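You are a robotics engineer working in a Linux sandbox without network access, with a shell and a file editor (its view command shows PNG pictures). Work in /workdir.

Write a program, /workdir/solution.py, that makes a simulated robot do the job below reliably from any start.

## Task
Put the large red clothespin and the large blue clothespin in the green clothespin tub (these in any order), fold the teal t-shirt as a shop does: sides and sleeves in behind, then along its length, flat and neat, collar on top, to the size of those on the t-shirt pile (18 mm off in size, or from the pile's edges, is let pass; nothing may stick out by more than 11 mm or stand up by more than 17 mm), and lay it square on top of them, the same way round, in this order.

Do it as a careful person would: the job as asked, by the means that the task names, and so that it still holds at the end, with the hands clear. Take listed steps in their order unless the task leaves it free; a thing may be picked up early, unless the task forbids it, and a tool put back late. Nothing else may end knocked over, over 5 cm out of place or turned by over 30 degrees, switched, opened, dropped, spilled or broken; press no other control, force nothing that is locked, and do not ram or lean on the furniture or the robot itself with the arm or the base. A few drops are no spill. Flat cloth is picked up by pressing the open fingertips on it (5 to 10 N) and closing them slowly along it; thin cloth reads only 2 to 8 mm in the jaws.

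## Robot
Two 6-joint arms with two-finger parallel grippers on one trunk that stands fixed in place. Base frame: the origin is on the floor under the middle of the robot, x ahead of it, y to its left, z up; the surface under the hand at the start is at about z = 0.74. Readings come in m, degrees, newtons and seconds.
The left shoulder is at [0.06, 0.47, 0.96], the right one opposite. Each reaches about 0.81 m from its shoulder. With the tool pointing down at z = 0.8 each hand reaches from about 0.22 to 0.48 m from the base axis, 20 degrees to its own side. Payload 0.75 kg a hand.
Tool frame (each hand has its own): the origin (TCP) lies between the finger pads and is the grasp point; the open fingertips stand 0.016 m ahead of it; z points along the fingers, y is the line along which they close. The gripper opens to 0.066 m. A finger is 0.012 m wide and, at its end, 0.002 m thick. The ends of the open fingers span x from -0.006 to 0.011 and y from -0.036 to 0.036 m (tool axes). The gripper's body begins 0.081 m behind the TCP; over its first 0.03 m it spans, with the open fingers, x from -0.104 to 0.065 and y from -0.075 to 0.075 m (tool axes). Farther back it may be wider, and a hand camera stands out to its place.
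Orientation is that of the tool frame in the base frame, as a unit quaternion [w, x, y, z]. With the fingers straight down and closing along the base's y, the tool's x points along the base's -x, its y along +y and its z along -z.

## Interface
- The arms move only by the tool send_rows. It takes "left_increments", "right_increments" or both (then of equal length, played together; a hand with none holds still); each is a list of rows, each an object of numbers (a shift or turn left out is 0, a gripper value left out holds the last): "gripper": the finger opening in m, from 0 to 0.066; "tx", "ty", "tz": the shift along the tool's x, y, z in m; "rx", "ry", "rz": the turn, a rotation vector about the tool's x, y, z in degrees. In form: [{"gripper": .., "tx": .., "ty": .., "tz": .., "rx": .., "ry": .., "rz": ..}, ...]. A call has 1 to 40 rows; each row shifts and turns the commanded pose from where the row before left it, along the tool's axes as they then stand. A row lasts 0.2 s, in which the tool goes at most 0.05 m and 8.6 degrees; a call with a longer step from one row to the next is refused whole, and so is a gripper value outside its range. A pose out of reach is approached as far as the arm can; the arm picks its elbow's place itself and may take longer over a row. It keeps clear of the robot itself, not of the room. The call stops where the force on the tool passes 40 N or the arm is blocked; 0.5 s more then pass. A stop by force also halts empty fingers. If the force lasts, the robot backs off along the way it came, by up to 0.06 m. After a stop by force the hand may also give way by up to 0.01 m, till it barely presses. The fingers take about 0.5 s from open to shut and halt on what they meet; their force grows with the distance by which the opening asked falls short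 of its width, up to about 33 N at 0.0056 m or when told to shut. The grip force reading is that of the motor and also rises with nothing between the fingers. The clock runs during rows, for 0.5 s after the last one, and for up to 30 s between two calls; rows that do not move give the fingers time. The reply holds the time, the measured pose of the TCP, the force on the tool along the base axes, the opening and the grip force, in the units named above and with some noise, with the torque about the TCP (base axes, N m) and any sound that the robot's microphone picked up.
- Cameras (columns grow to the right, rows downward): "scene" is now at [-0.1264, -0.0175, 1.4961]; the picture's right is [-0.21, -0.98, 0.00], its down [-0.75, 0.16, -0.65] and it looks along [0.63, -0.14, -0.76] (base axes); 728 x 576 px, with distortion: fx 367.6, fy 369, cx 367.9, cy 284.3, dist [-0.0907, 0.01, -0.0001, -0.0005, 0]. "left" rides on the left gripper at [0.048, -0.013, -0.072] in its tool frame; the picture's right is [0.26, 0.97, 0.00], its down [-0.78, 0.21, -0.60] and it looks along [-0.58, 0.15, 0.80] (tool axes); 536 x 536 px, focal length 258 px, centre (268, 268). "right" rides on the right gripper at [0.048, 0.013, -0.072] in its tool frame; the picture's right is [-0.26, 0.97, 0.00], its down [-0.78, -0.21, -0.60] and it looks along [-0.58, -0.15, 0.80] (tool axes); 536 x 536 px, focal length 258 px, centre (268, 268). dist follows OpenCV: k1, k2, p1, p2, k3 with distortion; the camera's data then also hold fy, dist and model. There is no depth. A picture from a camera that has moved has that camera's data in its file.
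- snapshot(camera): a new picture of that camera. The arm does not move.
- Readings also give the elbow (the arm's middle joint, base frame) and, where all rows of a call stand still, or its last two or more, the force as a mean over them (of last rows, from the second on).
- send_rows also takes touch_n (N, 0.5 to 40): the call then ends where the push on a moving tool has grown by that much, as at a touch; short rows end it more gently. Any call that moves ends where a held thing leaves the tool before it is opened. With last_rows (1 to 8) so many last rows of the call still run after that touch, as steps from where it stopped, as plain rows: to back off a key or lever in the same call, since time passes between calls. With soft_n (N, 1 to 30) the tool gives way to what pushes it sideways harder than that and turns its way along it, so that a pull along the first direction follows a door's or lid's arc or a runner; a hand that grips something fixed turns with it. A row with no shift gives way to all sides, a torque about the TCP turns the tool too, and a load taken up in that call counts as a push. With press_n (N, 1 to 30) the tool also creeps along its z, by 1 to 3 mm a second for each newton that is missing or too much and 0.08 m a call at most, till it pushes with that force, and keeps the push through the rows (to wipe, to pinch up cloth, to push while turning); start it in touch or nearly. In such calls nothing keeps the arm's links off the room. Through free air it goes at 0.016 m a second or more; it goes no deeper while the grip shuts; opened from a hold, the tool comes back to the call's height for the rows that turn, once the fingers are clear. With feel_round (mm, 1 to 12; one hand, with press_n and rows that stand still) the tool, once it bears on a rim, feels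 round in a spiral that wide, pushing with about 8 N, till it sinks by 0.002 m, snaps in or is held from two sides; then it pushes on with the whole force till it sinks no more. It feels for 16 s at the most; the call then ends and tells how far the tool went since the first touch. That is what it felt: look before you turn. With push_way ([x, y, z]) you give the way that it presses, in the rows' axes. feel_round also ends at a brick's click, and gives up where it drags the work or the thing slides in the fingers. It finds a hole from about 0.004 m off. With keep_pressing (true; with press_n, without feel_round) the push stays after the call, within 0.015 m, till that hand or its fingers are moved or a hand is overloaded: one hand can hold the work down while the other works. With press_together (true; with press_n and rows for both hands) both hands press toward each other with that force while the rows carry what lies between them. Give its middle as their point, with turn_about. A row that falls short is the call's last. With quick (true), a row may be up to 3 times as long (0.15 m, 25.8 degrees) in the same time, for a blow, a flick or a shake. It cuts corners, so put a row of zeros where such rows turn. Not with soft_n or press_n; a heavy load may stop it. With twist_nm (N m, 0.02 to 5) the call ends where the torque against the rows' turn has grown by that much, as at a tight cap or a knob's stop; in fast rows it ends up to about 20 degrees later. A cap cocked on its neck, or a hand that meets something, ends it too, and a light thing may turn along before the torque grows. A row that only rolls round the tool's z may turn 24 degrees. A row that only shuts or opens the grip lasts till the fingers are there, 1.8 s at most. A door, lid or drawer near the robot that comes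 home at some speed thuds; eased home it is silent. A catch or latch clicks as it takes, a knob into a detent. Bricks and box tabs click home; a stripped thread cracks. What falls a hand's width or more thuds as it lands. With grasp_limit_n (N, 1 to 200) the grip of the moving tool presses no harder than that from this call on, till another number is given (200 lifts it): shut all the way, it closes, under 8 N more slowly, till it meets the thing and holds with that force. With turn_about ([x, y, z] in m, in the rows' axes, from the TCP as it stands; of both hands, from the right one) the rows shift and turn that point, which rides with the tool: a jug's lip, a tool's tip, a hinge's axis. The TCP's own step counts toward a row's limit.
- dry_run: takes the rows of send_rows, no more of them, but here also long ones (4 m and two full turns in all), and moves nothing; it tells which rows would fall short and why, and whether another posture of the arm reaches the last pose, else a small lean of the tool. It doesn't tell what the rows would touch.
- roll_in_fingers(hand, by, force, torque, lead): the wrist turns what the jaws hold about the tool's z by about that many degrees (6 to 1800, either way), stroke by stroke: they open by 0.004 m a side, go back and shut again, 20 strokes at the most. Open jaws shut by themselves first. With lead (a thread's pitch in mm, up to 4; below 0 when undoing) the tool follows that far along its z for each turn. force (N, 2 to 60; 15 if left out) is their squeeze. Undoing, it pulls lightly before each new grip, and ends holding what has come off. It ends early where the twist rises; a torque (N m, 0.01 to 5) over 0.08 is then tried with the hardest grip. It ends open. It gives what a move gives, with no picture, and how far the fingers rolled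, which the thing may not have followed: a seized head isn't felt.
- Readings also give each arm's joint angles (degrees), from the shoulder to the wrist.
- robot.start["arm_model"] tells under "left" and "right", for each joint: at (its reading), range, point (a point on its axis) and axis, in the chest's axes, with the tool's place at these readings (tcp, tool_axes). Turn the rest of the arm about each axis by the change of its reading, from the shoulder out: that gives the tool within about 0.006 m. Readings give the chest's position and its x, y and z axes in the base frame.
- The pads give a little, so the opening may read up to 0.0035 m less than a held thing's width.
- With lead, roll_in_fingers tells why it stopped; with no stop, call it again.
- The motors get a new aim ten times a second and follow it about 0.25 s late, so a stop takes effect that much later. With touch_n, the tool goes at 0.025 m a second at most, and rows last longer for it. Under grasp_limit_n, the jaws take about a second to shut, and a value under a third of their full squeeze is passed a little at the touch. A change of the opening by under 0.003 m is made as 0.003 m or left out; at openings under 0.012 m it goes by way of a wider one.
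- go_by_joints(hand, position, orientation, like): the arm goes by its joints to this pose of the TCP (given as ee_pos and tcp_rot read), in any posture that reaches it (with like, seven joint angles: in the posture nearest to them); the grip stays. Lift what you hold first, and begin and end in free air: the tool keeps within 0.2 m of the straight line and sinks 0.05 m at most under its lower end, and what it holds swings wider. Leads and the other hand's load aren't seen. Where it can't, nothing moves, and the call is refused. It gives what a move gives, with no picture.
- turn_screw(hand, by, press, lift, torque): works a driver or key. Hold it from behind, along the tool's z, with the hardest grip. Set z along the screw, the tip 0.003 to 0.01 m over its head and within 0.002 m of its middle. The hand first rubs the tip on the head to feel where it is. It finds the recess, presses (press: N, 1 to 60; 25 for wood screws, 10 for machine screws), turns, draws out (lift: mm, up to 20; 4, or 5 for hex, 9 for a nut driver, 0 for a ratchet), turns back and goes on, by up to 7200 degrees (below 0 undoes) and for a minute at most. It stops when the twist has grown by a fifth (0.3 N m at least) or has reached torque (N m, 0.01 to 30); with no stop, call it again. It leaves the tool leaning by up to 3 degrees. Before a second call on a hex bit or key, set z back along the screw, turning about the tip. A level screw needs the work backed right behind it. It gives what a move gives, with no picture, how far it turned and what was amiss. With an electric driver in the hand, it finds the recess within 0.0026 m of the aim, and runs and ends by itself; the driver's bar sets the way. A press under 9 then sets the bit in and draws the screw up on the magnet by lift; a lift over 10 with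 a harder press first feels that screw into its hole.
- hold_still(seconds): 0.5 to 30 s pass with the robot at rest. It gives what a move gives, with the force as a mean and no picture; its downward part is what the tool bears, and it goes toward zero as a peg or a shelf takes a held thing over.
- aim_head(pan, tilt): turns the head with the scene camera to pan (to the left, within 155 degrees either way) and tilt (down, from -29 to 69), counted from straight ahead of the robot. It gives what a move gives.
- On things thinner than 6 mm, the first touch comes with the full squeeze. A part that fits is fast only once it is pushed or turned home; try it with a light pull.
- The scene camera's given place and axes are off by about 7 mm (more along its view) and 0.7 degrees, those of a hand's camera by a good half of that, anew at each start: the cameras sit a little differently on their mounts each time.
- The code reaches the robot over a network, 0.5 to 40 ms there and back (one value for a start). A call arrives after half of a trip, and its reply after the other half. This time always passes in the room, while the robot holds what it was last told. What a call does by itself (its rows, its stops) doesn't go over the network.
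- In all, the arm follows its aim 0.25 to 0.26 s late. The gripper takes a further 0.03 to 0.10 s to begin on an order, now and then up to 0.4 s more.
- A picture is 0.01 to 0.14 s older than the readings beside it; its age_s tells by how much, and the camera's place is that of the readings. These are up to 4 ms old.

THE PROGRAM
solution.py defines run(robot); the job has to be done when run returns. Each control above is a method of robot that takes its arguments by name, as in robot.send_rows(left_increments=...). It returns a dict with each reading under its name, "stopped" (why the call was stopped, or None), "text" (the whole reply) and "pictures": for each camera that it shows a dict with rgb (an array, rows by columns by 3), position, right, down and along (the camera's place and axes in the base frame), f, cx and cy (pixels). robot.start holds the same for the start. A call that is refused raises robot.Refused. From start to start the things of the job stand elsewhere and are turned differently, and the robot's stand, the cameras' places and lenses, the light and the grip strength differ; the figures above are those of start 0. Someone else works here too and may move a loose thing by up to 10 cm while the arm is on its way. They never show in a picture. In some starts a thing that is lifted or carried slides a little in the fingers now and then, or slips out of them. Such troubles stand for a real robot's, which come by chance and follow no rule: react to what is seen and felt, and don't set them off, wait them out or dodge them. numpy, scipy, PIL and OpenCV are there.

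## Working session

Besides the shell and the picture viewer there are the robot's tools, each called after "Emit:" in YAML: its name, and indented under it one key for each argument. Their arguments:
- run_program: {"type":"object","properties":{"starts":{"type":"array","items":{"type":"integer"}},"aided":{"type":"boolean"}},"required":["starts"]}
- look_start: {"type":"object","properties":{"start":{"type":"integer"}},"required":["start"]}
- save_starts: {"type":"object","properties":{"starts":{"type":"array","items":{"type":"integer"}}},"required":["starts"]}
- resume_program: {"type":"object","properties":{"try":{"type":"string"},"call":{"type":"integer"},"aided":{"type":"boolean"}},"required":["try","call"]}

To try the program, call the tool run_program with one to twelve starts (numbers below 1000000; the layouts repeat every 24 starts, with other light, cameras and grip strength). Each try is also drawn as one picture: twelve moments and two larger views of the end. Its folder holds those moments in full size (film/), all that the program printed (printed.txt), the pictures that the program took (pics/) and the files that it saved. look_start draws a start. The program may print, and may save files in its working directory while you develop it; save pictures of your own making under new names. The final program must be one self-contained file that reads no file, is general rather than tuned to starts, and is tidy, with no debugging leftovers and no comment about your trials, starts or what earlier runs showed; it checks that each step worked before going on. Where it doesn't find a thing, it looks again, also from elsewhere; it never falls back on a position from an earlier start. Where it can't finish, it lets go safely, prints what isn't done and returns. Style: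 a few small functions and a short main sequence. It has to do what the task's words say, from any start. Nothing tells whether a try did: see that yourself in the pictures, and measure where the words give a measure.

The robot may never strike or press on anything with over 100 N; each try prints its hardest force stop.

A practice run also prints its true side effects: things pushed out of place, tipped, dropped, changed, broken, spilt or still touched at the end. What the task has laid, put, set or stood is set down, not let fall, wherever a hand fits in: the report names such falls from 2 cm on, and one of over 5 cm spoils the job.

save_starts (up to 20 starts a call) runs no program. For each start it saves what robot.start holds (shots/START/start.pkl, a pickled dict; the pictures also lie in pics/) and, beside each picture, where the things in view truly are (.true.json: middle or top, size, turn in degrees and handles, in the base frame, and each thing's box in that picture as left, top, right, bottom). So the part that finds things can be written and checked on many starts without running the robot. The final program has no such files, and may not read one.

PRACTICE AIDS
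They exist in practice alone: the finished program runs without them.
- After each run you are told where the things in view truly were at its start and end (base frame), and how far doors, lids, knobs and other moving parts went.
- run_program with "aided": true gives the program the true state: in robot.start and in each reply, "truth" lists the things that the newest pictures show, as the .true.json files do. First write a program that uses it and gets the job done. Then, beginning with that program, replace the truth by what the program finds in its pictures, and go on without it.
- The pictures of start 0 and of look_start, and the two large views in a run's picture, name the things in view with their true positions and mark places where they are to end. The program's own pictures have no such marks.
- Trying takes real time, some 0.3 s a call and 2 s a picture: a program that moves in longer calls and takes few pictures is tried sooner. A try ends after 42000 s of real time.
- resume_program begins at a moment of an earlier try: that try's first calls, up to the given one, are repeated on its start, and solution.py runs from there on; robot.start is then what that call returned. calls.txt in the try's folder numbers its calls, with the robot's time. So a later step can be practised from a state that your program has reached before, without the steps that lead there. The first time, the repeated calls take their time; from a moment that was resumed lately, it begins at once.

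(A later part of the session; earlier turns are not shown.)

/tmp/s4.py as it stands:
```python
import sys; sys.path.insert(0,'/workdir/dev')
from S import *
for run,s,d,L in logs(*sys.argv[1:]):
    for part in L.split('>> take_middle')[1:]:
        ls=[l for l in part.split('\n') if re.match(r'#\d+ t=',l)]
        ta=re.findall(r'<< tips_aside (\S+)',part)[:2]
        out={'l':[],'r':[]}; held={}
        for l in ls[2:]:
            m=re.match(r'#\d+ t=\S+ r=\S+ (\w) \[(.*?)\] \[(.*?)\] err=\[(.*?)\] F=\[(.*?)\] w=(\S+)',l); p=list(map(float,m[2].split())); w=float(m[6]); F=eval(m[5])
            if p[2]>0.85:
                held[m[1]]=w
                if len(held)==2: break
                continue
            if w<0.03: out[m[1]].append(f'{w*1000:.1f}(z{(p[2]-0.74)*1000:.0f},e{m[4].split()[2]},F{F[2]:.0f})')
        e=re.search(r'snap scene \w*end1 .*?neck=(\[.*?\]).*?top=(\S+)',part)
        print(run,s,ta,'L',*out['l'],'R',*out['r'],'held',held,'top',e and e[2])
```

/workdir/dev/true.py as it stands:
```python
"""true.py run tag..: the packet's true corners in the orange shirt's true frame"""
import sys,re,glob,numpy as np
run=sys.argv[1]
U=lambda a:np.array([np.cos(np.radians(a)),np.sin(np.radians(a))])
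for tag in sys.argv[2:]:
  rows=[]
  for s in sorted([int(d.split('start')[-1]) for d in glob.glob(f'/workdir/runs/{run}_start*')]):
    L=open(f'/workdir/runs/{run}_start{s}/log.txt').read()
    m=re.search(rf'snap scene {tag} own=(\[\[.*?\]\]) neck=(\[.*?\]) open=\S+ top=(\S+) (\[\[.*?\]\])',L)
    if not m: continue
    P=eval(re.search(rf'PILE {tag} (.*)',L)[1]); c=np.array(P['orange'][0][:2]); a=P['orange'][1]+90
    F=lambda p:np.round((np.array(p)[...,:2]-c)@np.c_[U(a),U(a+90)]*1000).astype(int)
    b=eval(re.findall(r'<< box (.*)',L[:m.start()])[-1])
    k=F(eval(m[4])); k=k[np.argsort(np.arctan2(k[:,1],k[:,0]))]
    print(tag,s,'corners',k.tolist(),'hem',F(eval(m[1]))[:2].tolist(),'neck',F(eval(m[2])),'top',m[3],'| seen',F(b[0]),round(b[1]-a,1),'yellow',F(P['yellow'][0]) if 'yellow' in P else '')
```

```bash
cd /workdir; sed -n '/^def nip/,/^def within/p' src_030/d_shirt.py; python3 /tmp/s4.py 029 030; for s in 92 76 117; do echo == $s; grep -v '!!\|PILE' runs/032_start$s/log.txt | sed -n '/>> take_middle/,/DRAPE 0/p' | cut -c1-200; done
```

```text
def nip(arms, poses, opening, least, slant=0.0):
    """Presses the open fingertips on the cloth and closes them slowly along it, harder where they catch too little."""
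    hands = list(poses)
    for depth in (0.012, 0.018, 0.025):
        arms.play(leg(sunk(poses, opening, -0.015), opening), leg(sunk(poses, opening, -0.003)),
                  leg(pressed(poses, opening, depth - 0.003, slant), step=0.016),
                  leg(pressed(poses, 0.014, depth + 0.003, slant), 0.014, rows=3), leg(pressed(poses, 0, depth, slant), 0.0))
        poses = {h: pose for h, pose in poses.items() if arms.width(h) < least}
        if not poses or depth > 0.02:
            break
        opening = min(opening + 0.007, 0.066)
        arms.play(leg(pressed(poses, opening, depth - 0.003, slant), opening, rows=4), leg(sunk(poses, opening, -0.03)))
    need(all(map(arms.holds, hands)), 'the fingers caught no cloth')


def within_reach(hand, point, scene):
029 6 ['-0.008', '0.006'] L 7.6(z22,e19,F14) R 5.3(z25,e16,F10) 6.8(z25,e21,F10) held {'l': 0.0068, 'r': 0.0065} top 0.812
029 26 ['-0.004', '0.0'] L 6.8(z18,e13,F13) R 7.2(z27,e19,F8) held {'l': 0.0065, 'r': 0.0068} top 0.812
029 31 ['-0.007', '0.003'] L 6.2(z20,e16,F14) R 3.9(z21,e15,F7) 4.1(z21,e21,F10) 4.1(z21,e28,F13) held {'l': 0.0048, 'r': 0.0039} top 0.812
029 32 ['-0.008', '0.005'] L 7.8(z25,e23,F16) R 6.1(z25,e17,F10) held {'l': 0.0065, 'r': 0.0054} top 0.812
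029 33 ['0.001', '0.001'] L 7.3(z23,e18,F14) R 4.0(z18,e9,F8) 8.8(z18,e15,F9) held {'l': 0.0066, 'r': 0.0068} top 0.812
029 35 ['0.012', '-0.008'] L 5.9(z31,e27,F19) R 4.1(z18,e10,F8) 4.8(z18,e16,F8) 10.0(z18,e23,F13) held {'l': 0.0056, 'r': 0.0048} top 0.815
029 36 ['0.006', '-0.003'] L 7.2(z18,e11,F12) R 10.1(z18,e14,F7) held {'l': 0.0064, 'r': 0.0055} top 0.814
029 41 ['-0.008', '0.011'] L 8.4(z20,e11,F11) R 5.9(z20,e14,F8) held {'l': 0.0067, 'r': 0.0051} top 0.813
029 42 ['-0.003', '0.001'] L 6.8(z24,e18,F14) R 5.7(z23,e16,F9) held {'l': 0.0061, 'r': 0.0053} top 0.816
029 44 ['0.006', '-0.007'] L 6.7(z23,e17,F14) R 3.6(z20,e12,F8) 9.9(z20,e18,F11) held {'l': 0.0055, 'r': 0.0061} top 0.828
029 45 ['0.009', '-0.003'] L 6.6(z23,e20,F15) R 6.5(z21,e13,F8) held {'l': 0.006, 'r': 0.006} top 0.826
029 46 ['0.009', '-0.01'] L 6.6(z23,e19,F15) R 2.2(z21,e14,F8) 6.6(z22,e20,F10) held {'l': 0.0055, 'r': 0.0062} top 0.815
030 4 ['0.017', '-0.014'] L 7.8(z25,e24,F16) R 3.5(z16,e10,F4) 6.9(z16,e16,F7) held {'l': 0.007, 'r': 0.0064} top 0.816
030 6 ['-0.007', '0.006'] L 4.9(z20,e17,F13) 4.6(z20,e23,F16) 4.6(z20,e30,F21) R 7.6(z27,e18,F8) held {'l': 0.0034, 'r': 0.0068} top 0.821
030 7 ['-0.004', '0.004'] L 6.5(z20,e13,F10) R 7.6(z21,e15,F10) held {'l': 0.0059, 'r': 0.0035} top 0.812
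030 13 ['0.006', '-0.013'] L 7.6(z24,e16,F14) R 2.5(z22,e18,F9) 6.3(z23,e24,F11) held {'l': 0.0065, 'r': 0.0038} top 0.813
030 17 ['-0.007', '0.012'] L 7.7(z20,e16,F14) R 5.0(z21,e16,F8) held {'l': 0.0062, 'r': 0.004} top 0.815
030 20 ['0.006', '-0.006'] L 6.2(z23,e20,F14) R 7.0(z20,e11,F7) held {'l': 0.0051, 'r': 0.0027} top 0.811
030 22 ['0.012', '-0.015'] L 8.1(z21,e22,F15) R 3.9(z18,e12,F5) 5.9(z18,e18,F9) held {'l': 0.0042, 'r': 0.005} top 0.812
030 35 ['0.01', '-0.007'] L 8.1(z31,e24,F18) R 5.9(z18,e10,F6) held {'l': 0.007, 'r': 0.0052} top 0.811
030 44 ['0.007', '-0.007'] L 6.1(z23,e17,F14) R 4.4(z19,e11,F7) 5.1(z20,e18,F9) held {'l': 0.0051, 'r': 0.0042} top 0.812
030 45 ['0.007', '-0.001'] L 6.0(z23,e19,F12) R 0.0(z21,e14,F10) 3.7(z21,e20,F11) 4.1(z21,e27,F13) held {'l': 0.0058, 'r': 0.0037} top 0.815
030 46 ['0.01', '-0.012'] L 6.2(z22,e21,F16) R 3.5(z19,e11,F8) 6.2(z19,e18,F10) held {'l': 0.0057, 'r': 0.0048} top 0.81
== 92
>> take_middle [-74.752, [0.43, 0.114, 0.0]]
#104 t=205.7 r=1410 l [0.482 0.13  0.789] [-164  -20   -5] err=[0 1 3] F=[-12.8, 9.3, 2.4] w=0.0587
#104 t=205.7 r=1410 r [0.375 0.097 0.788] [16 37  8] err=[ 2 -2  0] F=[-2.7, -9.9, 3.5] w=0.0596
#105 snap left takemiddleL0 
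#106 snap right takemiddleR0 
<< tips_aside 0.008
<< tips_aside -0.006
#107 t=207.3 r=1413 l [0.483 0.128 0.791] [-164  -19   -6] err=[2 0 5] F=[-7.2, 5.0, 3.0] w=0.0587
#107 t=207.3 r=1413 r [0.376 0.097 0.789] [17 43  7] err=[ 4 -2  0] F=[-2.1, -7.8, 3.2] w=0.0596
#108 t=209.2 r=1444 l [0.481 0.13  0.762] [-165  -18   -7] err=[ 7 -6 20] F=[-6.9, 4.5, 14.9] w=0.0063
#108 t=209.2 r=1444 r [0.374 0.096 0.761] [17 45  9] err=[ 7  5 14] F=[-1.0, -5.5, 8.8] w=0.0077
#109 t=214.4 r=1568 l [0.442 0.002 1.072] [-89  30 -30] err=[-6 -1  0] F=[-5.3, 6.3, -4.3] w=0.0059
#109 t=214.4 r=1568 r [ 0.471 -0.122  1.067] [117   5  61] err=[-10   7  -2] F=[-9.6, 0.1, -1.1] w=0.0031
#110 t=220.5 r=1701 l [ 0.309 -0.205  0.836] [-75  26 -37] err=[8 1 4] F=[3.2, -3.7, 2.6] w=0.0059
#110 t=220.5 r=1701 r [ 0.352 -0.325  0.829] [118 -10  54] err=[-2  8 -1] F=[5.7, 3.4, -3.8] w=0.0029
DRAPE 0 {'asides': {'left': 0.05, 'right': -0.049}, 'outs': {'left': 20.0, 'right': 44.0}, 'roll': 22, 'wider': 0.018, 'skew': -0.006} [[0.409, -0.239, 0.0], 20.323]
== 76
>> take_middle [-75.37, [0.419, 0.124, 0.0]]
#92 t=192.0 r=1188 l [0.475 0.14  0.79 ] [-165  -25   -7] err=[3 2 4] F=[-14.0, 8.3, 2.4] w=0.0603
#92 t=192.0 r=1188 r [0.361 0.108 0.786] [16 46  9] err=[ 1 -2 -1] F=[-4.2, -15.6, 3.8] w=0.0598
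#93 snap left takemiddleL0 
#94 snap right takemiddleR0 
<< tips_aside 0.015
<< tips_aside -0.016
#95 t=193.9 r=1190 l [0.474 0.14  0.789] [-165  -25   -7] err=[2 2 3] F=[-13.0, 8.6, 1.7] w=0.0603
#95 t=193.9 r=1190 r [0.36  0.112 0.789] [22 37  9] err=[-2  2  1] F=[-3.4, -10.6, 3.7] w=0.0598
#96 t=195.9 r=1222 l [0.471 0.144 0.767] [-165  -24   -8] err=[ 9 -5 22] F=[-8.0, 4.6, 16.3] w=0.0099
#96 t=195.9 r=1222 r [0.365 0.1   0.757] [22 38 10] err=[ 3  6 10] F=[-1.2, -2.9, 6.0] w=0.0057
#97 t=200.8 r=1331 l [0.449 0.006 1.076] [-92  29 -36] err=[-1  0  4] F=[0.5, 0.5, 2.2] w=0.0062
#97 t=200.8 r=1331 r [ 0.472 -0.128  1.069] [112  11  55] err=[-7  2 -1] F=[-9.6, -2.5, -1.9] w=0.0041
#98 t=206.8 r=1482 l [ 0.301 -0.191  0.83 ] [-76  24 -30] err=[ 8  3 -2] F=[-4.5, 17.8, 1.9] w=0.006
#98 t=206.8 r=1482 r [ 0.343 -0.316  0.83 ] [115  -6  51] err=[1 7 0] F=[5.8, 1.6, -3.6] w=0.0039
DRAPE 0 {'asides': {'left': 0.051, 'right': -0.05}, 'outs': {'left': 26.0, 'right': 38.222}, 'roll': 22, 'wider': 0.018, 'skew': -0.006} [[0.4, -0.23, 0.0], 18.435]
== 117
>> take_middle [-74.493, [0.509, 0.125, 0.0]]
#111 t=234.2 r=1771 l [0.561 0.147 0.79 ] [-154   -3  -12] err=[4 5 1] F=[-13.6, 8.1, 0.8] w=0.0608
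#111 t=234.2 r=1771 r [0.456 0.108 0.788] [31 44 23] err=[4 1 1] F=[-5.3, -10.4, 3.8] w=0.06
#112 snap left takemiddleL0 
#113 snap right takemiddleR0 
<< tips_aside 0.006
<< tips_aside -0.004
#114 t=236.0 r=1773 l [0.562 0.146 0.794] [-154   -2  -12] err=[5 5 5] F=[-10.4, 5.7, 1.5] w=0.0608
#114 t=236.0 r=1773 r [0.457 0.108 0.793] [31 45 23] err=[6 0 6] F=[-0.3, -0.4, 3.2] w=0.06
#115 t=237.9 r=1803 l [0.562 0.147 0.764] [-155   -1  -13] err=[15  2 22] F=[-9.2, 5.6, 15.2] w=0.0024
#115 t=237.9 r=1803 r [0.452 0.107 0.76 ] [32 47 25] err=[ 8  8 18] F=[0.6, 1.9, 6.9] w=0.0058
#116 t=239.0 r=1826 l [0.553 0.146 0.772] [-155   -4  -11] err=[  0   6 -16] F=[-0.4, -0.4, -3.9] w=0.066
#117 t=241.3 r=1873 l [0.56  0.148 0.764] [-155    0  -13] err=[16  1 28] F=[-6.1, 5.0, 19.2] w=0.0074
#118 t=246.7 r=1976 l [0.446 0.01  1.07 ] [-87  30 -16] err=[-4  4 -4] F=[-6.7, 10.2, -4.3] w=0.003
#118 t=246.7 r=1976 r [ 0.472 -0.126  1.066] [115   6  66] err=[-7  4 -2] F=[-7.4, -1.5, -0.4] w=0.0049
#119 t=254.4 r=2129 l [ 0.387 -0.182  0.827] [-80  28 -38] err=[ 7  6 -4] F=[-6.4, 16.6, 2.2] w=0.003
#119 t=254.4 r=2129 r [ 0.428 -0.313  0.825] [115 -10  62] err=[-2 11 -4] F=[7.7, 1.1, -5.2] w=0.0047
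DRAPE 0 {'asides': {'left': 0.056, 'right': -0.049}, 'outs': {'left': 6.324, 'right': 49.17}, 'roll': 22, 'wider': 0.018, 'skew': -0.006} [[0.489, -0.231, 0.0], 17.418]
```

```bash
cd /workdir; python3 dev/true.py 032 end1; grep -v '!!\|PILE' runs/032_start93/log.txt | sed -n '/DRAPE 0/,/PACKET end0/p' | cut -c1-200; COLS=4 python3 dev/view.py 032 93,117 layout2,drawup0,layout3,foldontopile0,@togoL0,@togoR0,@togoL1,@togoR1 0.2 0.85 -0.33 0.42 0.0016
```

```text
end1 73 corners [[-120, -92], [86, -114], [128, 92], [-107, 98]] hem [[130, 52], [106, -25]] neck [106  -4] top 0.81 | seen [-1 -2] 0.9 yellow [11  2]
end1 76 corners [[-115, -93], [89, -119], [111, 112], [-118, 95]] hem [[119, 75], [109, -51]] neck [91 29] top 0.815 | seen [-7 -6] 0.4 yellow [ 9 -1]
end1 82 corners [[-117, -99], [95, -120], [129, 98], [-109, 90]] hem [[132, 70], [109, -24]] neck [108  -6] top 0.818 | seen [ -6 -11] 0.5 yellow [10  3]
end1 83 corners [[-105, -118], [116, -92], [107, 106], [-130, 81]] hem [[115, 57], [112, -38]] neck [104  22] top 0.814 | seen [-2  1] 0.4 yellow [9 0]
end1 87 corners [[-103, -106], [123, -91], [112, 110], [-111, 92]] hem [[117, 50], [125, -60]] neck [98 20] top 0.817 | seen [-1 -2] 0.7 yellow [13  2]
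end1 91 corners [[-114, -87], [75, -117], [96, 109], [-112, 103]] hem [[110, 25], [121, -34]] neck [98  1] top 0.812 | seen [-3 -3] 1.4 yellow [11  1]
end1 92 corners [[-91, -105], [74, -170], [80, 109], [-120, 83]] hem [[115, -2], [137, -70]] neck [103  20] top 0.818 | seen [ 2 -9] 0.3 yellow [13  0]
end1 93 corners [[-139, -85], [56, -134], [105, 100], [-117, 94]] hem [[103, 58], [91, -27]] neck [ 86 -37] top 0.819 | seen [-2 -3] 0.8 yellow [11  1]
end1 94 corners [[-114, -104], [92, -111], [69, 120], [-116, 91]] hem [[114, 3], [120, -44]] neck [100   9] top 0.812 | seen [-3 -5] 0.6 yellow [10 -2]
end1 107 corners [[-127, -104], [111, -104], [109, 109], [-126, 81]] hem [[121, 79], [120, -57]] neck [84 -8] top 0.812 | seen [-4 -4] 1.6 yellow [10 -1]
end1 117 corners [[-116, -97], [98, -107], [122, 106], [-93, 72]] hem [[122, 106], [115, -39]] neck [108 -10] top 0.843 | seen [-2 -8] 0.4 yellow [12  1]
DRAPE 0 {'asides': {'left': 0.058, 'right': -0.047}, 'outs': {'left': 6.839, 'right': 45.569}, 'roll': 22, 'wider': 0.018, 'skew': -0.006} [[0.48, -0.207, 0.0], 18.778]
#124 snap scene drapeevenly0 own=[[0.574, -0.094, 0.79], [0.6, -0.176, 0.796], [0.559, -0.179, 0.795], [0.529, -0.176, 0.798]] neck=[0.599, -0.184, 0.801] open=0.27 top=0.835  [ 0.    -0.013  0.   ]
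   edges drape_evenly [[-113, 119], [-116, 122], [-116, 119]]
#125 snap left togoL0 
#126 snap right togoR0 
#127 t=274.8 r=2282 l [ 0.372 -0.164  0.826] [-76  25 -30] err=[16  6 -3] F=[2.7, -5.2, 1.9] w=0.0062
#127 t=274.8 r=2282 r [ 0.391 -0.301  0.822] [116 -10  58] err=[ 1  8 -3] F=[6.7, 0.4, -4.3] w=0.0069
#128 snap left togoL1 
#129 snap right togoR1 
#130 t=276.0 r=2310 l [ 0.369 -0.166  0.82 ] [-76  25 -30] err=[18  6  1] F=[-1.0, 4.9, 4.1] w=0.0063
#130 t=276.0 r=2310 r [ 0.392 -0.301  0.818] [116 -10  58] err=[-1  7  3] F=[-5.0, 0.0, 4.3] w=0.0069
#131 t=277.7 r=2343 l [ 0.352 -0.146  0.834] [-76  24 -29] err=[ 14   9 -19] F=[6.6, -16.4, -3.6] w=0.0301
#131 t=277.7 r=2343 r [ 0.395 -0.33   0.834] [116 -10  58] err=[-3  8 -7] F=[-1.3, 0.0, -5.2] w=0.0298
#132 t=282.1 r=2355 l [0.327 0.501 0.993] [ 1  1 -1] err=[-3  1 -7] F=[-5.2, -1.5, -1.9] w=0.0301
#132 t=282.1 r=2355 r [ 0.331 -0.498  0.996] [0 0 1] err=[ 1  2 -4] F=[6.1, -1.9, 0.7] w=0.0298
#133 snap scene end0 own=[[0.561, -0.117, 0.793], [0.578, -0.202, 0.796], [0.537, -0.201, 0.795], [0.507, -0.195, 0.799]] neck=[0.577, -0.21, 0.802] open=0.28 top=0.825 [[0.349, -0.149, 0.802], [0.377
PACKET end0 R [ -95 -100 -106 -108  -92] L [ 98 101 103 106 105] near [-112 -120 -131 -137 -135] far [105 103  94  95  94]
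```

```bash
cd /workdir; ls; wc -l src/*.py; cat src/a_geometry.py src/b_sight.py
```

```text
__pycache__
dev
model
pics
runs
shots
solution.py
src
src023
src_024
src_025
src_026
src_027
src_028
src_029
src_030
src_031
src_032
start0
  155 src/a_geometry.py
  223 src/b_sight.py
  214 src/c_arms.py
  555 src/d_shirt.py
 1147 total
"""Puts the clothespins in their tub, then spreads the t-shirt, folds it and lays it on the pile.

A pose is [x, y, z, yaw, lean along x, lean along y], in m and degrees; with no lean the fingers point down.
A shirt's frame has its origin in the middle of the hem, u toward the collar and v across.
"""
import re
from contextlib import suppress

import cv2
import numpy as np
from scipy.spatial import cKDTree
from scipy.spatial.transform import Rotation as Rot

TABLE, PILE_TOP = 0.74, 0.781
BODY_WIDTH, SHIRT_LENGTH = 0.345, 0.485
PILE_LENGTH, PILE_WIDTH = 0.244, 0.215
# The shirt with its sides folded in: its width and direction, and how far apart and open the hands take it.
STRIP_WIDTH, STRIP_ANGLE, GRIP_SPAN, BITE = 0.197, -76, 0.1, 0.06
FAR_FOLD, SHOULDER_BACK = 0.091, 0.009
# The degrees by which pressing down turns a hand at full stretch.
PRESS_PITCH = 2.5
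HANDS = ('left', 'right')
SIDE = {'left': 1, 'right': -1}
OTHER = {'left': 'right', 'right': 'left'}
SHOULDER = {h: np.array([0.06, 0.47 * s, 0.96]) for h, s in SIDE.items()}
DOWN = Rot.from_matrix(np.diag([-1.0, 1.0, -1.0]))
UP = np.array([0.0, 0.0, 1.0])
FINGERTIPS, GRIPPER_CORNER = np.array([0.002, 0.0, 0.016]), np.array([-0.104, 0.0, -0.081])
# Lowest hue, highest hue and least saturation.
COLOURS = {'red': (-15, 12, 0.3), 'orange': (14, 27, 0.42), 'green': (110, 155, 0.33),
           'teal': (162, 203, 0.22), 'blue': (212, 240, 0.33)}
# Length, width, foot and top of the rigid things, by their colour.
THINGS = {'red': (0.084, 0.018, 0.745, 0.753), 'blue': (0.084, 0.018, 0.745, 0.753),
          'green': (0.124, 0.094, 0.744, 0.778)}
CELL = 0.002
GRID = np.stack(np.meshgrid(np.arange(0.1, 1.0, CELL), np.arange(-1.0, 0.75, CELL), [0.0], indexing='ij'), -1)[:, :, 0]


class Miss(Exception):
    """A step did not work."""


def need(condition, what):
    if not condition:
        raise Miss(what)


# ---------------------------------------------------------------- geometry

def unit(angle):
    return np.array([np.cos(np.radians(angle)), np.sin(np.radians(angle)), 0.0])


def heading(vector):
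    return np.degrees(np.arctan2(vector[1], vector[0]))


def near_angle(angle, to, period=180.0):
    return to + (angle - to + period / 2) % period - period / 2


def at(point, z):
    return np.array([point[0], point[1], z], float)


def apart(p, q):
    return np.hypot(p[0] - q[0], p[1] - q[1])


def radial(hand, point):
    return heading(at(point, 0) - SHOULDER[hand])


def rot(pose):
    return Rot.from_rotvec([pose[5], -pose[4], 0], degrees=True) * Rot.from_euler('z', pose[3], degrees=True) * DOWN


def pose_at(point, yaw, lean=0.0, toward=0.0):
    return np.array([*point, yaw, *(lean * unit(toward))[:2]], float)


def pose_from(hand, point, turn):
    z = turn.apply(UP)
    pose = pose_at(point, 0, np.degrees(np.arccos(np.clip(-z[2], -1, 1))), heading(z))
    pose[3] = near_angle(-np.degrees((rot(pose).inv() * turn).as_rotvec()[2]), radial(hand, point), 360)
    return pose


def shifted(pose, by):
    return pose + np.array([*by, 0, 0, 0])


def tips(pose):
    return pose[:3] + rot(pose).apply(FINGERTIPS)


def tips_over(pose, point):
    return shifted(pose, at(point, 0) - at(tips(pose), 0))


def landed(pose, opening, z):
    """The pose at the height at which its lowest fingertip is at z."""
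    corners = rot(pose).apply([[x, y * opening / 2, 0.016] for x in (-0.006, 0.011) for y in (-1, 1)])
    return shifted(pose, UP * (z - corners[:, 2].min() - pose[2]))


def strain(hand, pose):
    """Above zero where the wrist is out of reach or the upper arm would lie too low."""
    wrist = pose[:3] - rot(pose).apply(UP * 0.2) - SHOULDER[hand]
    far = np.linalg.norm(wrist)
    upper_arm = np.arcsin(wrist[2] / far) + np.arccos(min((far ** 2 + 0.0035) / (0.6116 * far), 1))
    return max(far - 0.588, (np.radians(11) - upper_arm) * 0.05)


def moved(hand, pose, by=(0, 0, 0), toward=None):
    """The shifted pose, leaning as much more as its reach takes."""
    pose = shifted(pose, by)
    degree = pose_at([0, 0, 0], 0, 1, radial(hand, pose) if toward is None else toward)
    while strain(hand, pose) > max(0, strain(hand, pose + degree)):
        pose = pose + degree
    return pose


def reach(hand, point, yaw=None, lean=0.0, toward=None):
    toward = radial(hand, point) if toward is None else toward
    return moved(hand, pose_at(point, radial(hand, point) if yaw is None else yaw, lean, toward), toward=toward)


def pair(middle, span, angle, z, yaws=None, lean=0):
    """Both hands on a level line that points from the right one to the left one at this angle."""
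    return {h: reach(h, at(at(middle, 0) + unit(angle) * s * span / 2, z), yaws and yaws[h], lean)
            for h, s in SIDE.items()}


def straddling(hand, point, angle, out, pitch, cost):
    """The fingertips on a point, closing along angle and leaning out and back, as nearly as the wrist allows."""
    give = np.stack(np.meshgrid(np.arange(-30, 73, 3), np.arange(-39, 55, 3), np.arange(-20, 21, 5)), -1).reshape(-1, 3)
    tries = give[np.argsort(np.linalg.norm(give * cost, axis=1))] + [out, pitch, angle]
    yaw = -90 * SIDE[hand]
    for some in np.split(tries, [30, 600]):
        turns = Rot.from_euler('xyz', some * [-SIDE[hand], -1, 1], degrees=True) * rot(pose_at(point, yaw))
        wrist = point - turns.apply(UP * 0.216) - SHOULDER[hand]
        far, way = np.linalg.norm(wrist, axis=1), np.arctan2(wrist[:, 1], wrist[:, 0])
        slope = np.arcsin(wrist[:, 2] / far) - np.arccos(np.minimum((far ** 2 - 0.0035) / (0.6 * far), 1))
        forearm = Rot.from_euler('ZY', np.c_[way, -np.pi / 2 - slope]) * DOWN
        roll, bend, twist = (forearm.inv() * turns).as_euler('ZYZ', degrees=True).T
        fits = (far < 0.588) & (turns.apply(UP)[:, 2] < -0.1) & (abs(roll) < 105)
        fits &= (bend * np.cos(np.radians(roll)) > 12) | (bend > 42)
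        fits &= abs(near_angle(-twist, angle + yaw - np.degrees(way), 360)) < 166
        for i in np.flatnonzero(fits):
            pose = pose_from(hand, point - turns[i].apply(FINGERTIPS), turns[i])
            if strain(hand, pose) <= 0:
                return pose
    return straddling(hand, point - unit(radial(hand, point)) * 0.004, angle, out, pitch, cost)


# ---------------------------------------------------------------- pictures

def white_of(rgb):
    least = rgb.min(2)
    return np.median(rgb[least >= np.percentile(least, 95)], axis=0).astype(np.float32)


def project(pic, points):
    rays = np.asarray(points, float) - pic['position']
    depth = np.maximum(rays @ pic['along'], 1e-3)
    x, y = rays @ pic['right'] / depth, rays @ pic['down'] / depth
    k1, k2, p1, p2, k3 = pic.get('dist', np.zeros(5))
    r2 = np.minimum(x * x + y * y, 4.0)
    gain = 1 + r2 * (k1 + r2 * (k2 + r2 * k3))
    x, y = x * gain + 2 * p1 * x * y + p2 * (r2 + 2 * x * x), y * gain + 2 * p2 * x * y + p1 * (r2 + 2 * y * y)
    return np.stack([pic['cx'] + pic['f'] * x, pic['cy'] + pic.get('fy', pic['f']) * y], -1)


def view_of(pic, points):
    """The white-balanced colours that the picture shows at a grid of points."""
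    pixels = project(pic, points).astype(np.float32)
    return cv2.remap(pic['rgb'].astype(np.float32) / pic['white'], pixels[..., 0], pixels[..., 1], cv2.INTER_LINEAR)


def square(half, step):
    steps = np.arange(-half, half + 1) * step
    return np.stack(np.meshgrid(steps, steps, [0.0], indexing='ij'), -1)[:, :, 0]


def signs(pic, points, colour):
    """1 where the points have this colour, -1 where they show the bare table and 0 where something else is seen."""
    low, high, least = COLOURS[colour]
    hue, sat, val = cv2.split(cv2.cvtColor(cv2.GaussianBlur(view_of(pic, points), (0, 0), 0.8), cv2.COLOR_RGB2HSV))
    coloured = ((hue - low) % 360 < high - low) & (sat > least) & (val > 0.08)
    return np.where(coloured, 1, -1 * ((val > 0.3) & (sat <= least))).astype(np.float32)


def table_edges(pic):
    """The x of the table's front edge and the y of its left edge."""
    view = view_of(pic, GRID + UP * TABLE)
    white = (view.min(2) > 0.6) & (view.min(2) > 0.8 * view.max(2))
    front = np.argmax(white[:, abs(GRID[0, :, 1] + 0.1) < 0.4].mean(1) > 0.3)
    left = np.flatnonzero(white[front + 10:front + 200].mean(0) > 0.3).max(initial=0)
    return GRID[front, 0, 0], GRID[0, left, 1]


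def footprint(pic, colour, points):
    """The signs of a rigid thing's colour, with its gaps filled and its height taken out."""
    _, width, *heights = THINGS[colour]
    brush = cv2.getStructuringElement(cv2.MORPH_ELLIPSE, (2 * int(width / 4 / CELL) + 1,) * 2)
    layers = [signs(pic, points + UP * z, colour) for z in heights]
    return np.minimum(*(np.where(cv2.morphologyEx(layer.clip(0), cv2.MORPH_CLOSE, brush), 1, layer) for layer in layers))


def beyond(cells, colour, yaw):
    """How far the cells lie outside a rigid thing that stands in their middle."""
    length, width = THINGS[colour][:2]
    return np.maximum(abs(cells @ unit(yaw)) - length / 2, abs(cells @ unit(yaw + 90)) - width / 2)


def locate(pic, colour, points, least=0.4):
    """Middle and yaw of the rigid thing of this colour, or None: a rectangle is fitted to what is seen of it."""
    seen = footprint(pic, colour, points)

    def fit(yaw):
        out = beyond(square(45, CELL), colour, yaw)
        inside, around = (np.float32(band / band.sum()) for band in (abs(out + 0.006) < 0.006, abs(out - 0.006) < 0.006))
        score = cv2.filter2D(seen, -1, inside - around) * (cv2.filter2D(seen.clip(0), -1, inside) > 0.15)
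        return score.max() / 2, yaw, score.argmax()

    rough = max(map(fit, range(-90, 90, 12)))[1]
    score, yaw, cell = max(map(fit, range(rough - 8, rough + 9, 2)))
    return (points.reshape(-1, 3)[cell], yaw) if score > least else None


def in_tub(pic, tub, colour):
    cells = square(50, CELL)
    return (signs(pic, at(tub[0], 0.756) + cells, colour)[beyond(cells, 'green', tub[1]) < -0.004] > 0).sum() > 50


def offset(scene, close, point, colour):
    """How far from its place in the scene picture a hand's camera finds what lies round this point."""
    wide, narrow = signs(scene, point + square(65, 0.001), colour), signs(close, point + square(40, 0.001), colour)
    weight = np.exp(-(square(40, 1) ** 2).sum(2) / 1250).astype(np.float32)
    score = cv2.matchTemplate(cv2.GaussianBlur(wide, (0, 0), 2), narrow * weight, cv2.TM_CCORR)
    score /= (abs(narrow) * weight).sum() + 1
    best = (score - 1e-4 * (square(25, 1) ** 2).sum(2)).argmax()
    return -square(25, 0.001).reshape(-1, 3)[best] * (score.flat[best] > 0.7)


def mount_error(pic, pose, opening):
    """How far a hand's camera sits from its given place, told from where it sees the open fingertips."""
    rgb = cv2.GaussianBlur(pic['rgb'].astype(np.float32), (0, 0), 1.0) / white_of(pic['rgb'])
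    dark = ((rgb.max(2) < 0.36) & (np.ptp(rgb, axis=2) < 0.06)).astype(np.uint8)
    labels = cv2.connectedComponents(cv2.morphologyEx(dark, cv2.MORPH_OPEN, np.ones((3, 3))))[1]
    rows, columns = np.nonzero(np.isin(labels, labels[400][labels[400] > 0]))
    if not len(rows):
        return np.zeros(3)
    terms, shifts = [], []
    for side in (-1, 1):
        end = pose[:3] + rot(pose).apply([0.0066, side * (opening / 2 + 0.0011), 0.016])
        pixel = project(pic, end)
        score = np.where(np.hypot(columns - pixel[0], rows - pixel[1]) < 35, -rows - side * 0.6 * columns, -1e4)
        apex = score > score.max() - 1.5
        terms += [[-pic['f'], 0, pixel[0] - pic['cx']], [0, -pic['f'], pixel[1] - pic['cy']]]
        shifts += list(([columns[apex].mean(), rows[apex].mean()] - pixel) * ((end - pic['position']) @ pic['along']))
    error, misfit = np.linalg.lstsq(terms, shifts, rcond=None)[:2]
    return error if misfit[0] < 0.16 else np.zeros(3)


def tips_aside(pic, middle, angle, opening):
    """How far along this angle from their given middle a camera sees the two dark stalks of open fingertips."""
    cells = square(60, 0.001)[38:103]
    light = np.minimum(view_of(pic, middle + cells[..., :1] * UP + cells[..., 1:2] * unit(angle)).max(2), 0.4)
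    stalks = (np.minimum(light[:, :-10], light[:, 10:]) - light[:, 5:-5]).clip(0).sum(0, keepdims=True)
    stalks, gap = cv2.GaussianBlur(stalks, (0, 0), 2)[0], round(opening * 1000) + 2
    score = stalks[:-gap] + stalks[gap:]
    return (score.argmax() - (len(score) - 1) / 2) / 1000


def horizon_tilt(pic):
    """By how many degrees the table's far edge seems to rise to the left, as a hand's camera sees it from low down."""
    def sharpness(tilt):
        axes = Rot.from_euler('x', tilt, degrees=True).apply(np.eye(3)[::-1])
        table = (signs(pic, pic['position'] + [1, 0, -0.1] + square(60, 0.004) @ axes, 'teal') < 0).mean(1)
        return (table[:-2] - table[2:]).max() - 0.002 * abs(tilt)

    return max(np.arange(-6, 6.5, 0.5), key=sharpness)


# ---------------------------------------------------------------- the shirt's outline

def cloth(pic, z=TABLE + 0.004, colour='teal', points=GRID):
    """The outline of the largest cloth of this colour, taken to lie at this height."""
    mask = (signs(pic, points + UP * z, colour) > 0).astype(np.uint8)
    line = max(cv2.findContours(mask, cv2.RETR_EXTERNAL, cv2.CHAIN_APPROX_NONE)[0], key=cv2.contourArea, default=[])
    need(len(line) > 100, f'the {colour} t-shirt is not seen')
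    return points[line[:, 0, 1], line[:, 0, 0]]


def box(outline):
    """Middle and yaw of the rectangle round a folded shirt whose collar points away from the robot."""
    middle, _, angle = cv2.minAreaRect(outline[:, :2].astype(np.float32))
    return at(middle, 0), near_angle(angle, 0, 90)


def area(outline):
    return cv2.contourArea(outline[:, :2].astype(np.float32))


def tip(outline, angle, depth=0.01):
    along = outline @ unit(angle)
    return outline[along > along.max() - depth].mean(0)


def inward(point, outline, by):
    way = outline.mean(0) - point
    return point + way / np.linalg.norm(way, axis=-1, keepdims=True) * by


def ends(outline, origin, angle, aside):
    """Where a line along this angle, so far to the left of the origin, enters and leaves the outline."""
    off = abs((outline - origin) @ unit(angle + 90) - aside)
    along = (outline[off < off.min() + 0.005] - origin) @ unit(angle)
    return along.min(), along.max()


def hem_angle(outline):
    """The direction from hem to collar and how badly the outline's end there fits an open hem."""
    tree = cKDTree(outline)
    shape = np.array([(0, v) for v in np.linspace(-1, 1, 11)] + [(u, v) for u in np.linspace(0.03, 0.15, 5) for v in (-1, 1)])

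    def misfit(angle):
        u, v = unit(angle), unit(angle + 90)
        start = np.percentile(outline @ u, 5)
        across = outline[outline @ u < start + 0.1] @ v
        origin = u * start + v * (across.max() + across.min()) / 2
        return tree.query(origin + shape[:, :1] * u + shape[:, 1:] * v * 0.168)[0].mean()

    angle = min(range(-270, 90, 3), key=misfit)
    return angle, misfit(angle)


def side_line(outline, angle, side, low=0.04, high=0.19):
    """The hem end and the direction of the shirt's left (1) or right (-1) edge, as seen from the hem."""
    limits = angle - 9, angle + 9
    for _ in range(3):
        u, v = outline @ unit(angle), outline @ unit(angle + 90)
        start = np.percentile(u, 6)
        band = (u > start + low) & (u < start + high)
        need(band.any(), 'the t-shirt has no straight edge')
        band &= side * (v - (v[band].max() + v[band].min()) / 2) > 0
        angle = np.clip(angle + np.degrees(np.polyfit(u[band], v[band], 1)[0]), *limits)
    return unit(angle) * np.percentile(outline @ unit(angle), 6) + unit(angle + 90) * np.median(outline[band] @ unit(angle + 90)), angle


def collar(outline, origin, angle):
    """The middle between the collar's two points, or None where they do not stand out."""
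    u, v = unit(angle), unit(angle + 90)
    end = outline[(outline - origin) @ u > SHIRT_LENGTH - 0.045]
    for aside in (0, -0.018, 0.018):
        sides = [end[abs((end - origin) @ v - aside - s * 0.055) < 0.03] for s in (1, -1)]
        if all(map(len, sides)):
            a, b = (tip(side, angle, 0.003) for side in sides)
            middle = (a + b) / 2
            notch = (middle - origin) @ u - ends(outline, origin, angle, (middle - origin) @ v)[1]
            if 0.085 < apart(a, b) < 0.13 and notch > 0.005 and abs((a - b) @ u) < 0.025:
                return middle


def front_rib(pic, neck, angle):
    """How much darker than the chest the arc is on which the collar's rib lies on the front."""
    arc = np.radians(np.linspace(-55, 55, 23))[:, None]
    radii = np.r_[np.linspace(-0.013, -0.003, 6), np.linspace(0.004, 0.018, 6)]

    def contrast(depth, aside):
        u, v = -(depth + radii) * np.cos(arc), aside + (0.064 + radii) * np.sin(arc)
        grey = view_of(pic, at(neck, TABLE + 0.005) + u[..., None] * unit(angle) + v[..., None] * unit(angle + 90))[..., 1]
        return np.median(1 - grey[:, :6].mean(1) / grey[:, 6:].mean(1))

    return max(contrast(depth, aside) for depth in np.arange(0.066, 0.086, 0.003) for aside in (-0.005, 0, 0.005))
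```

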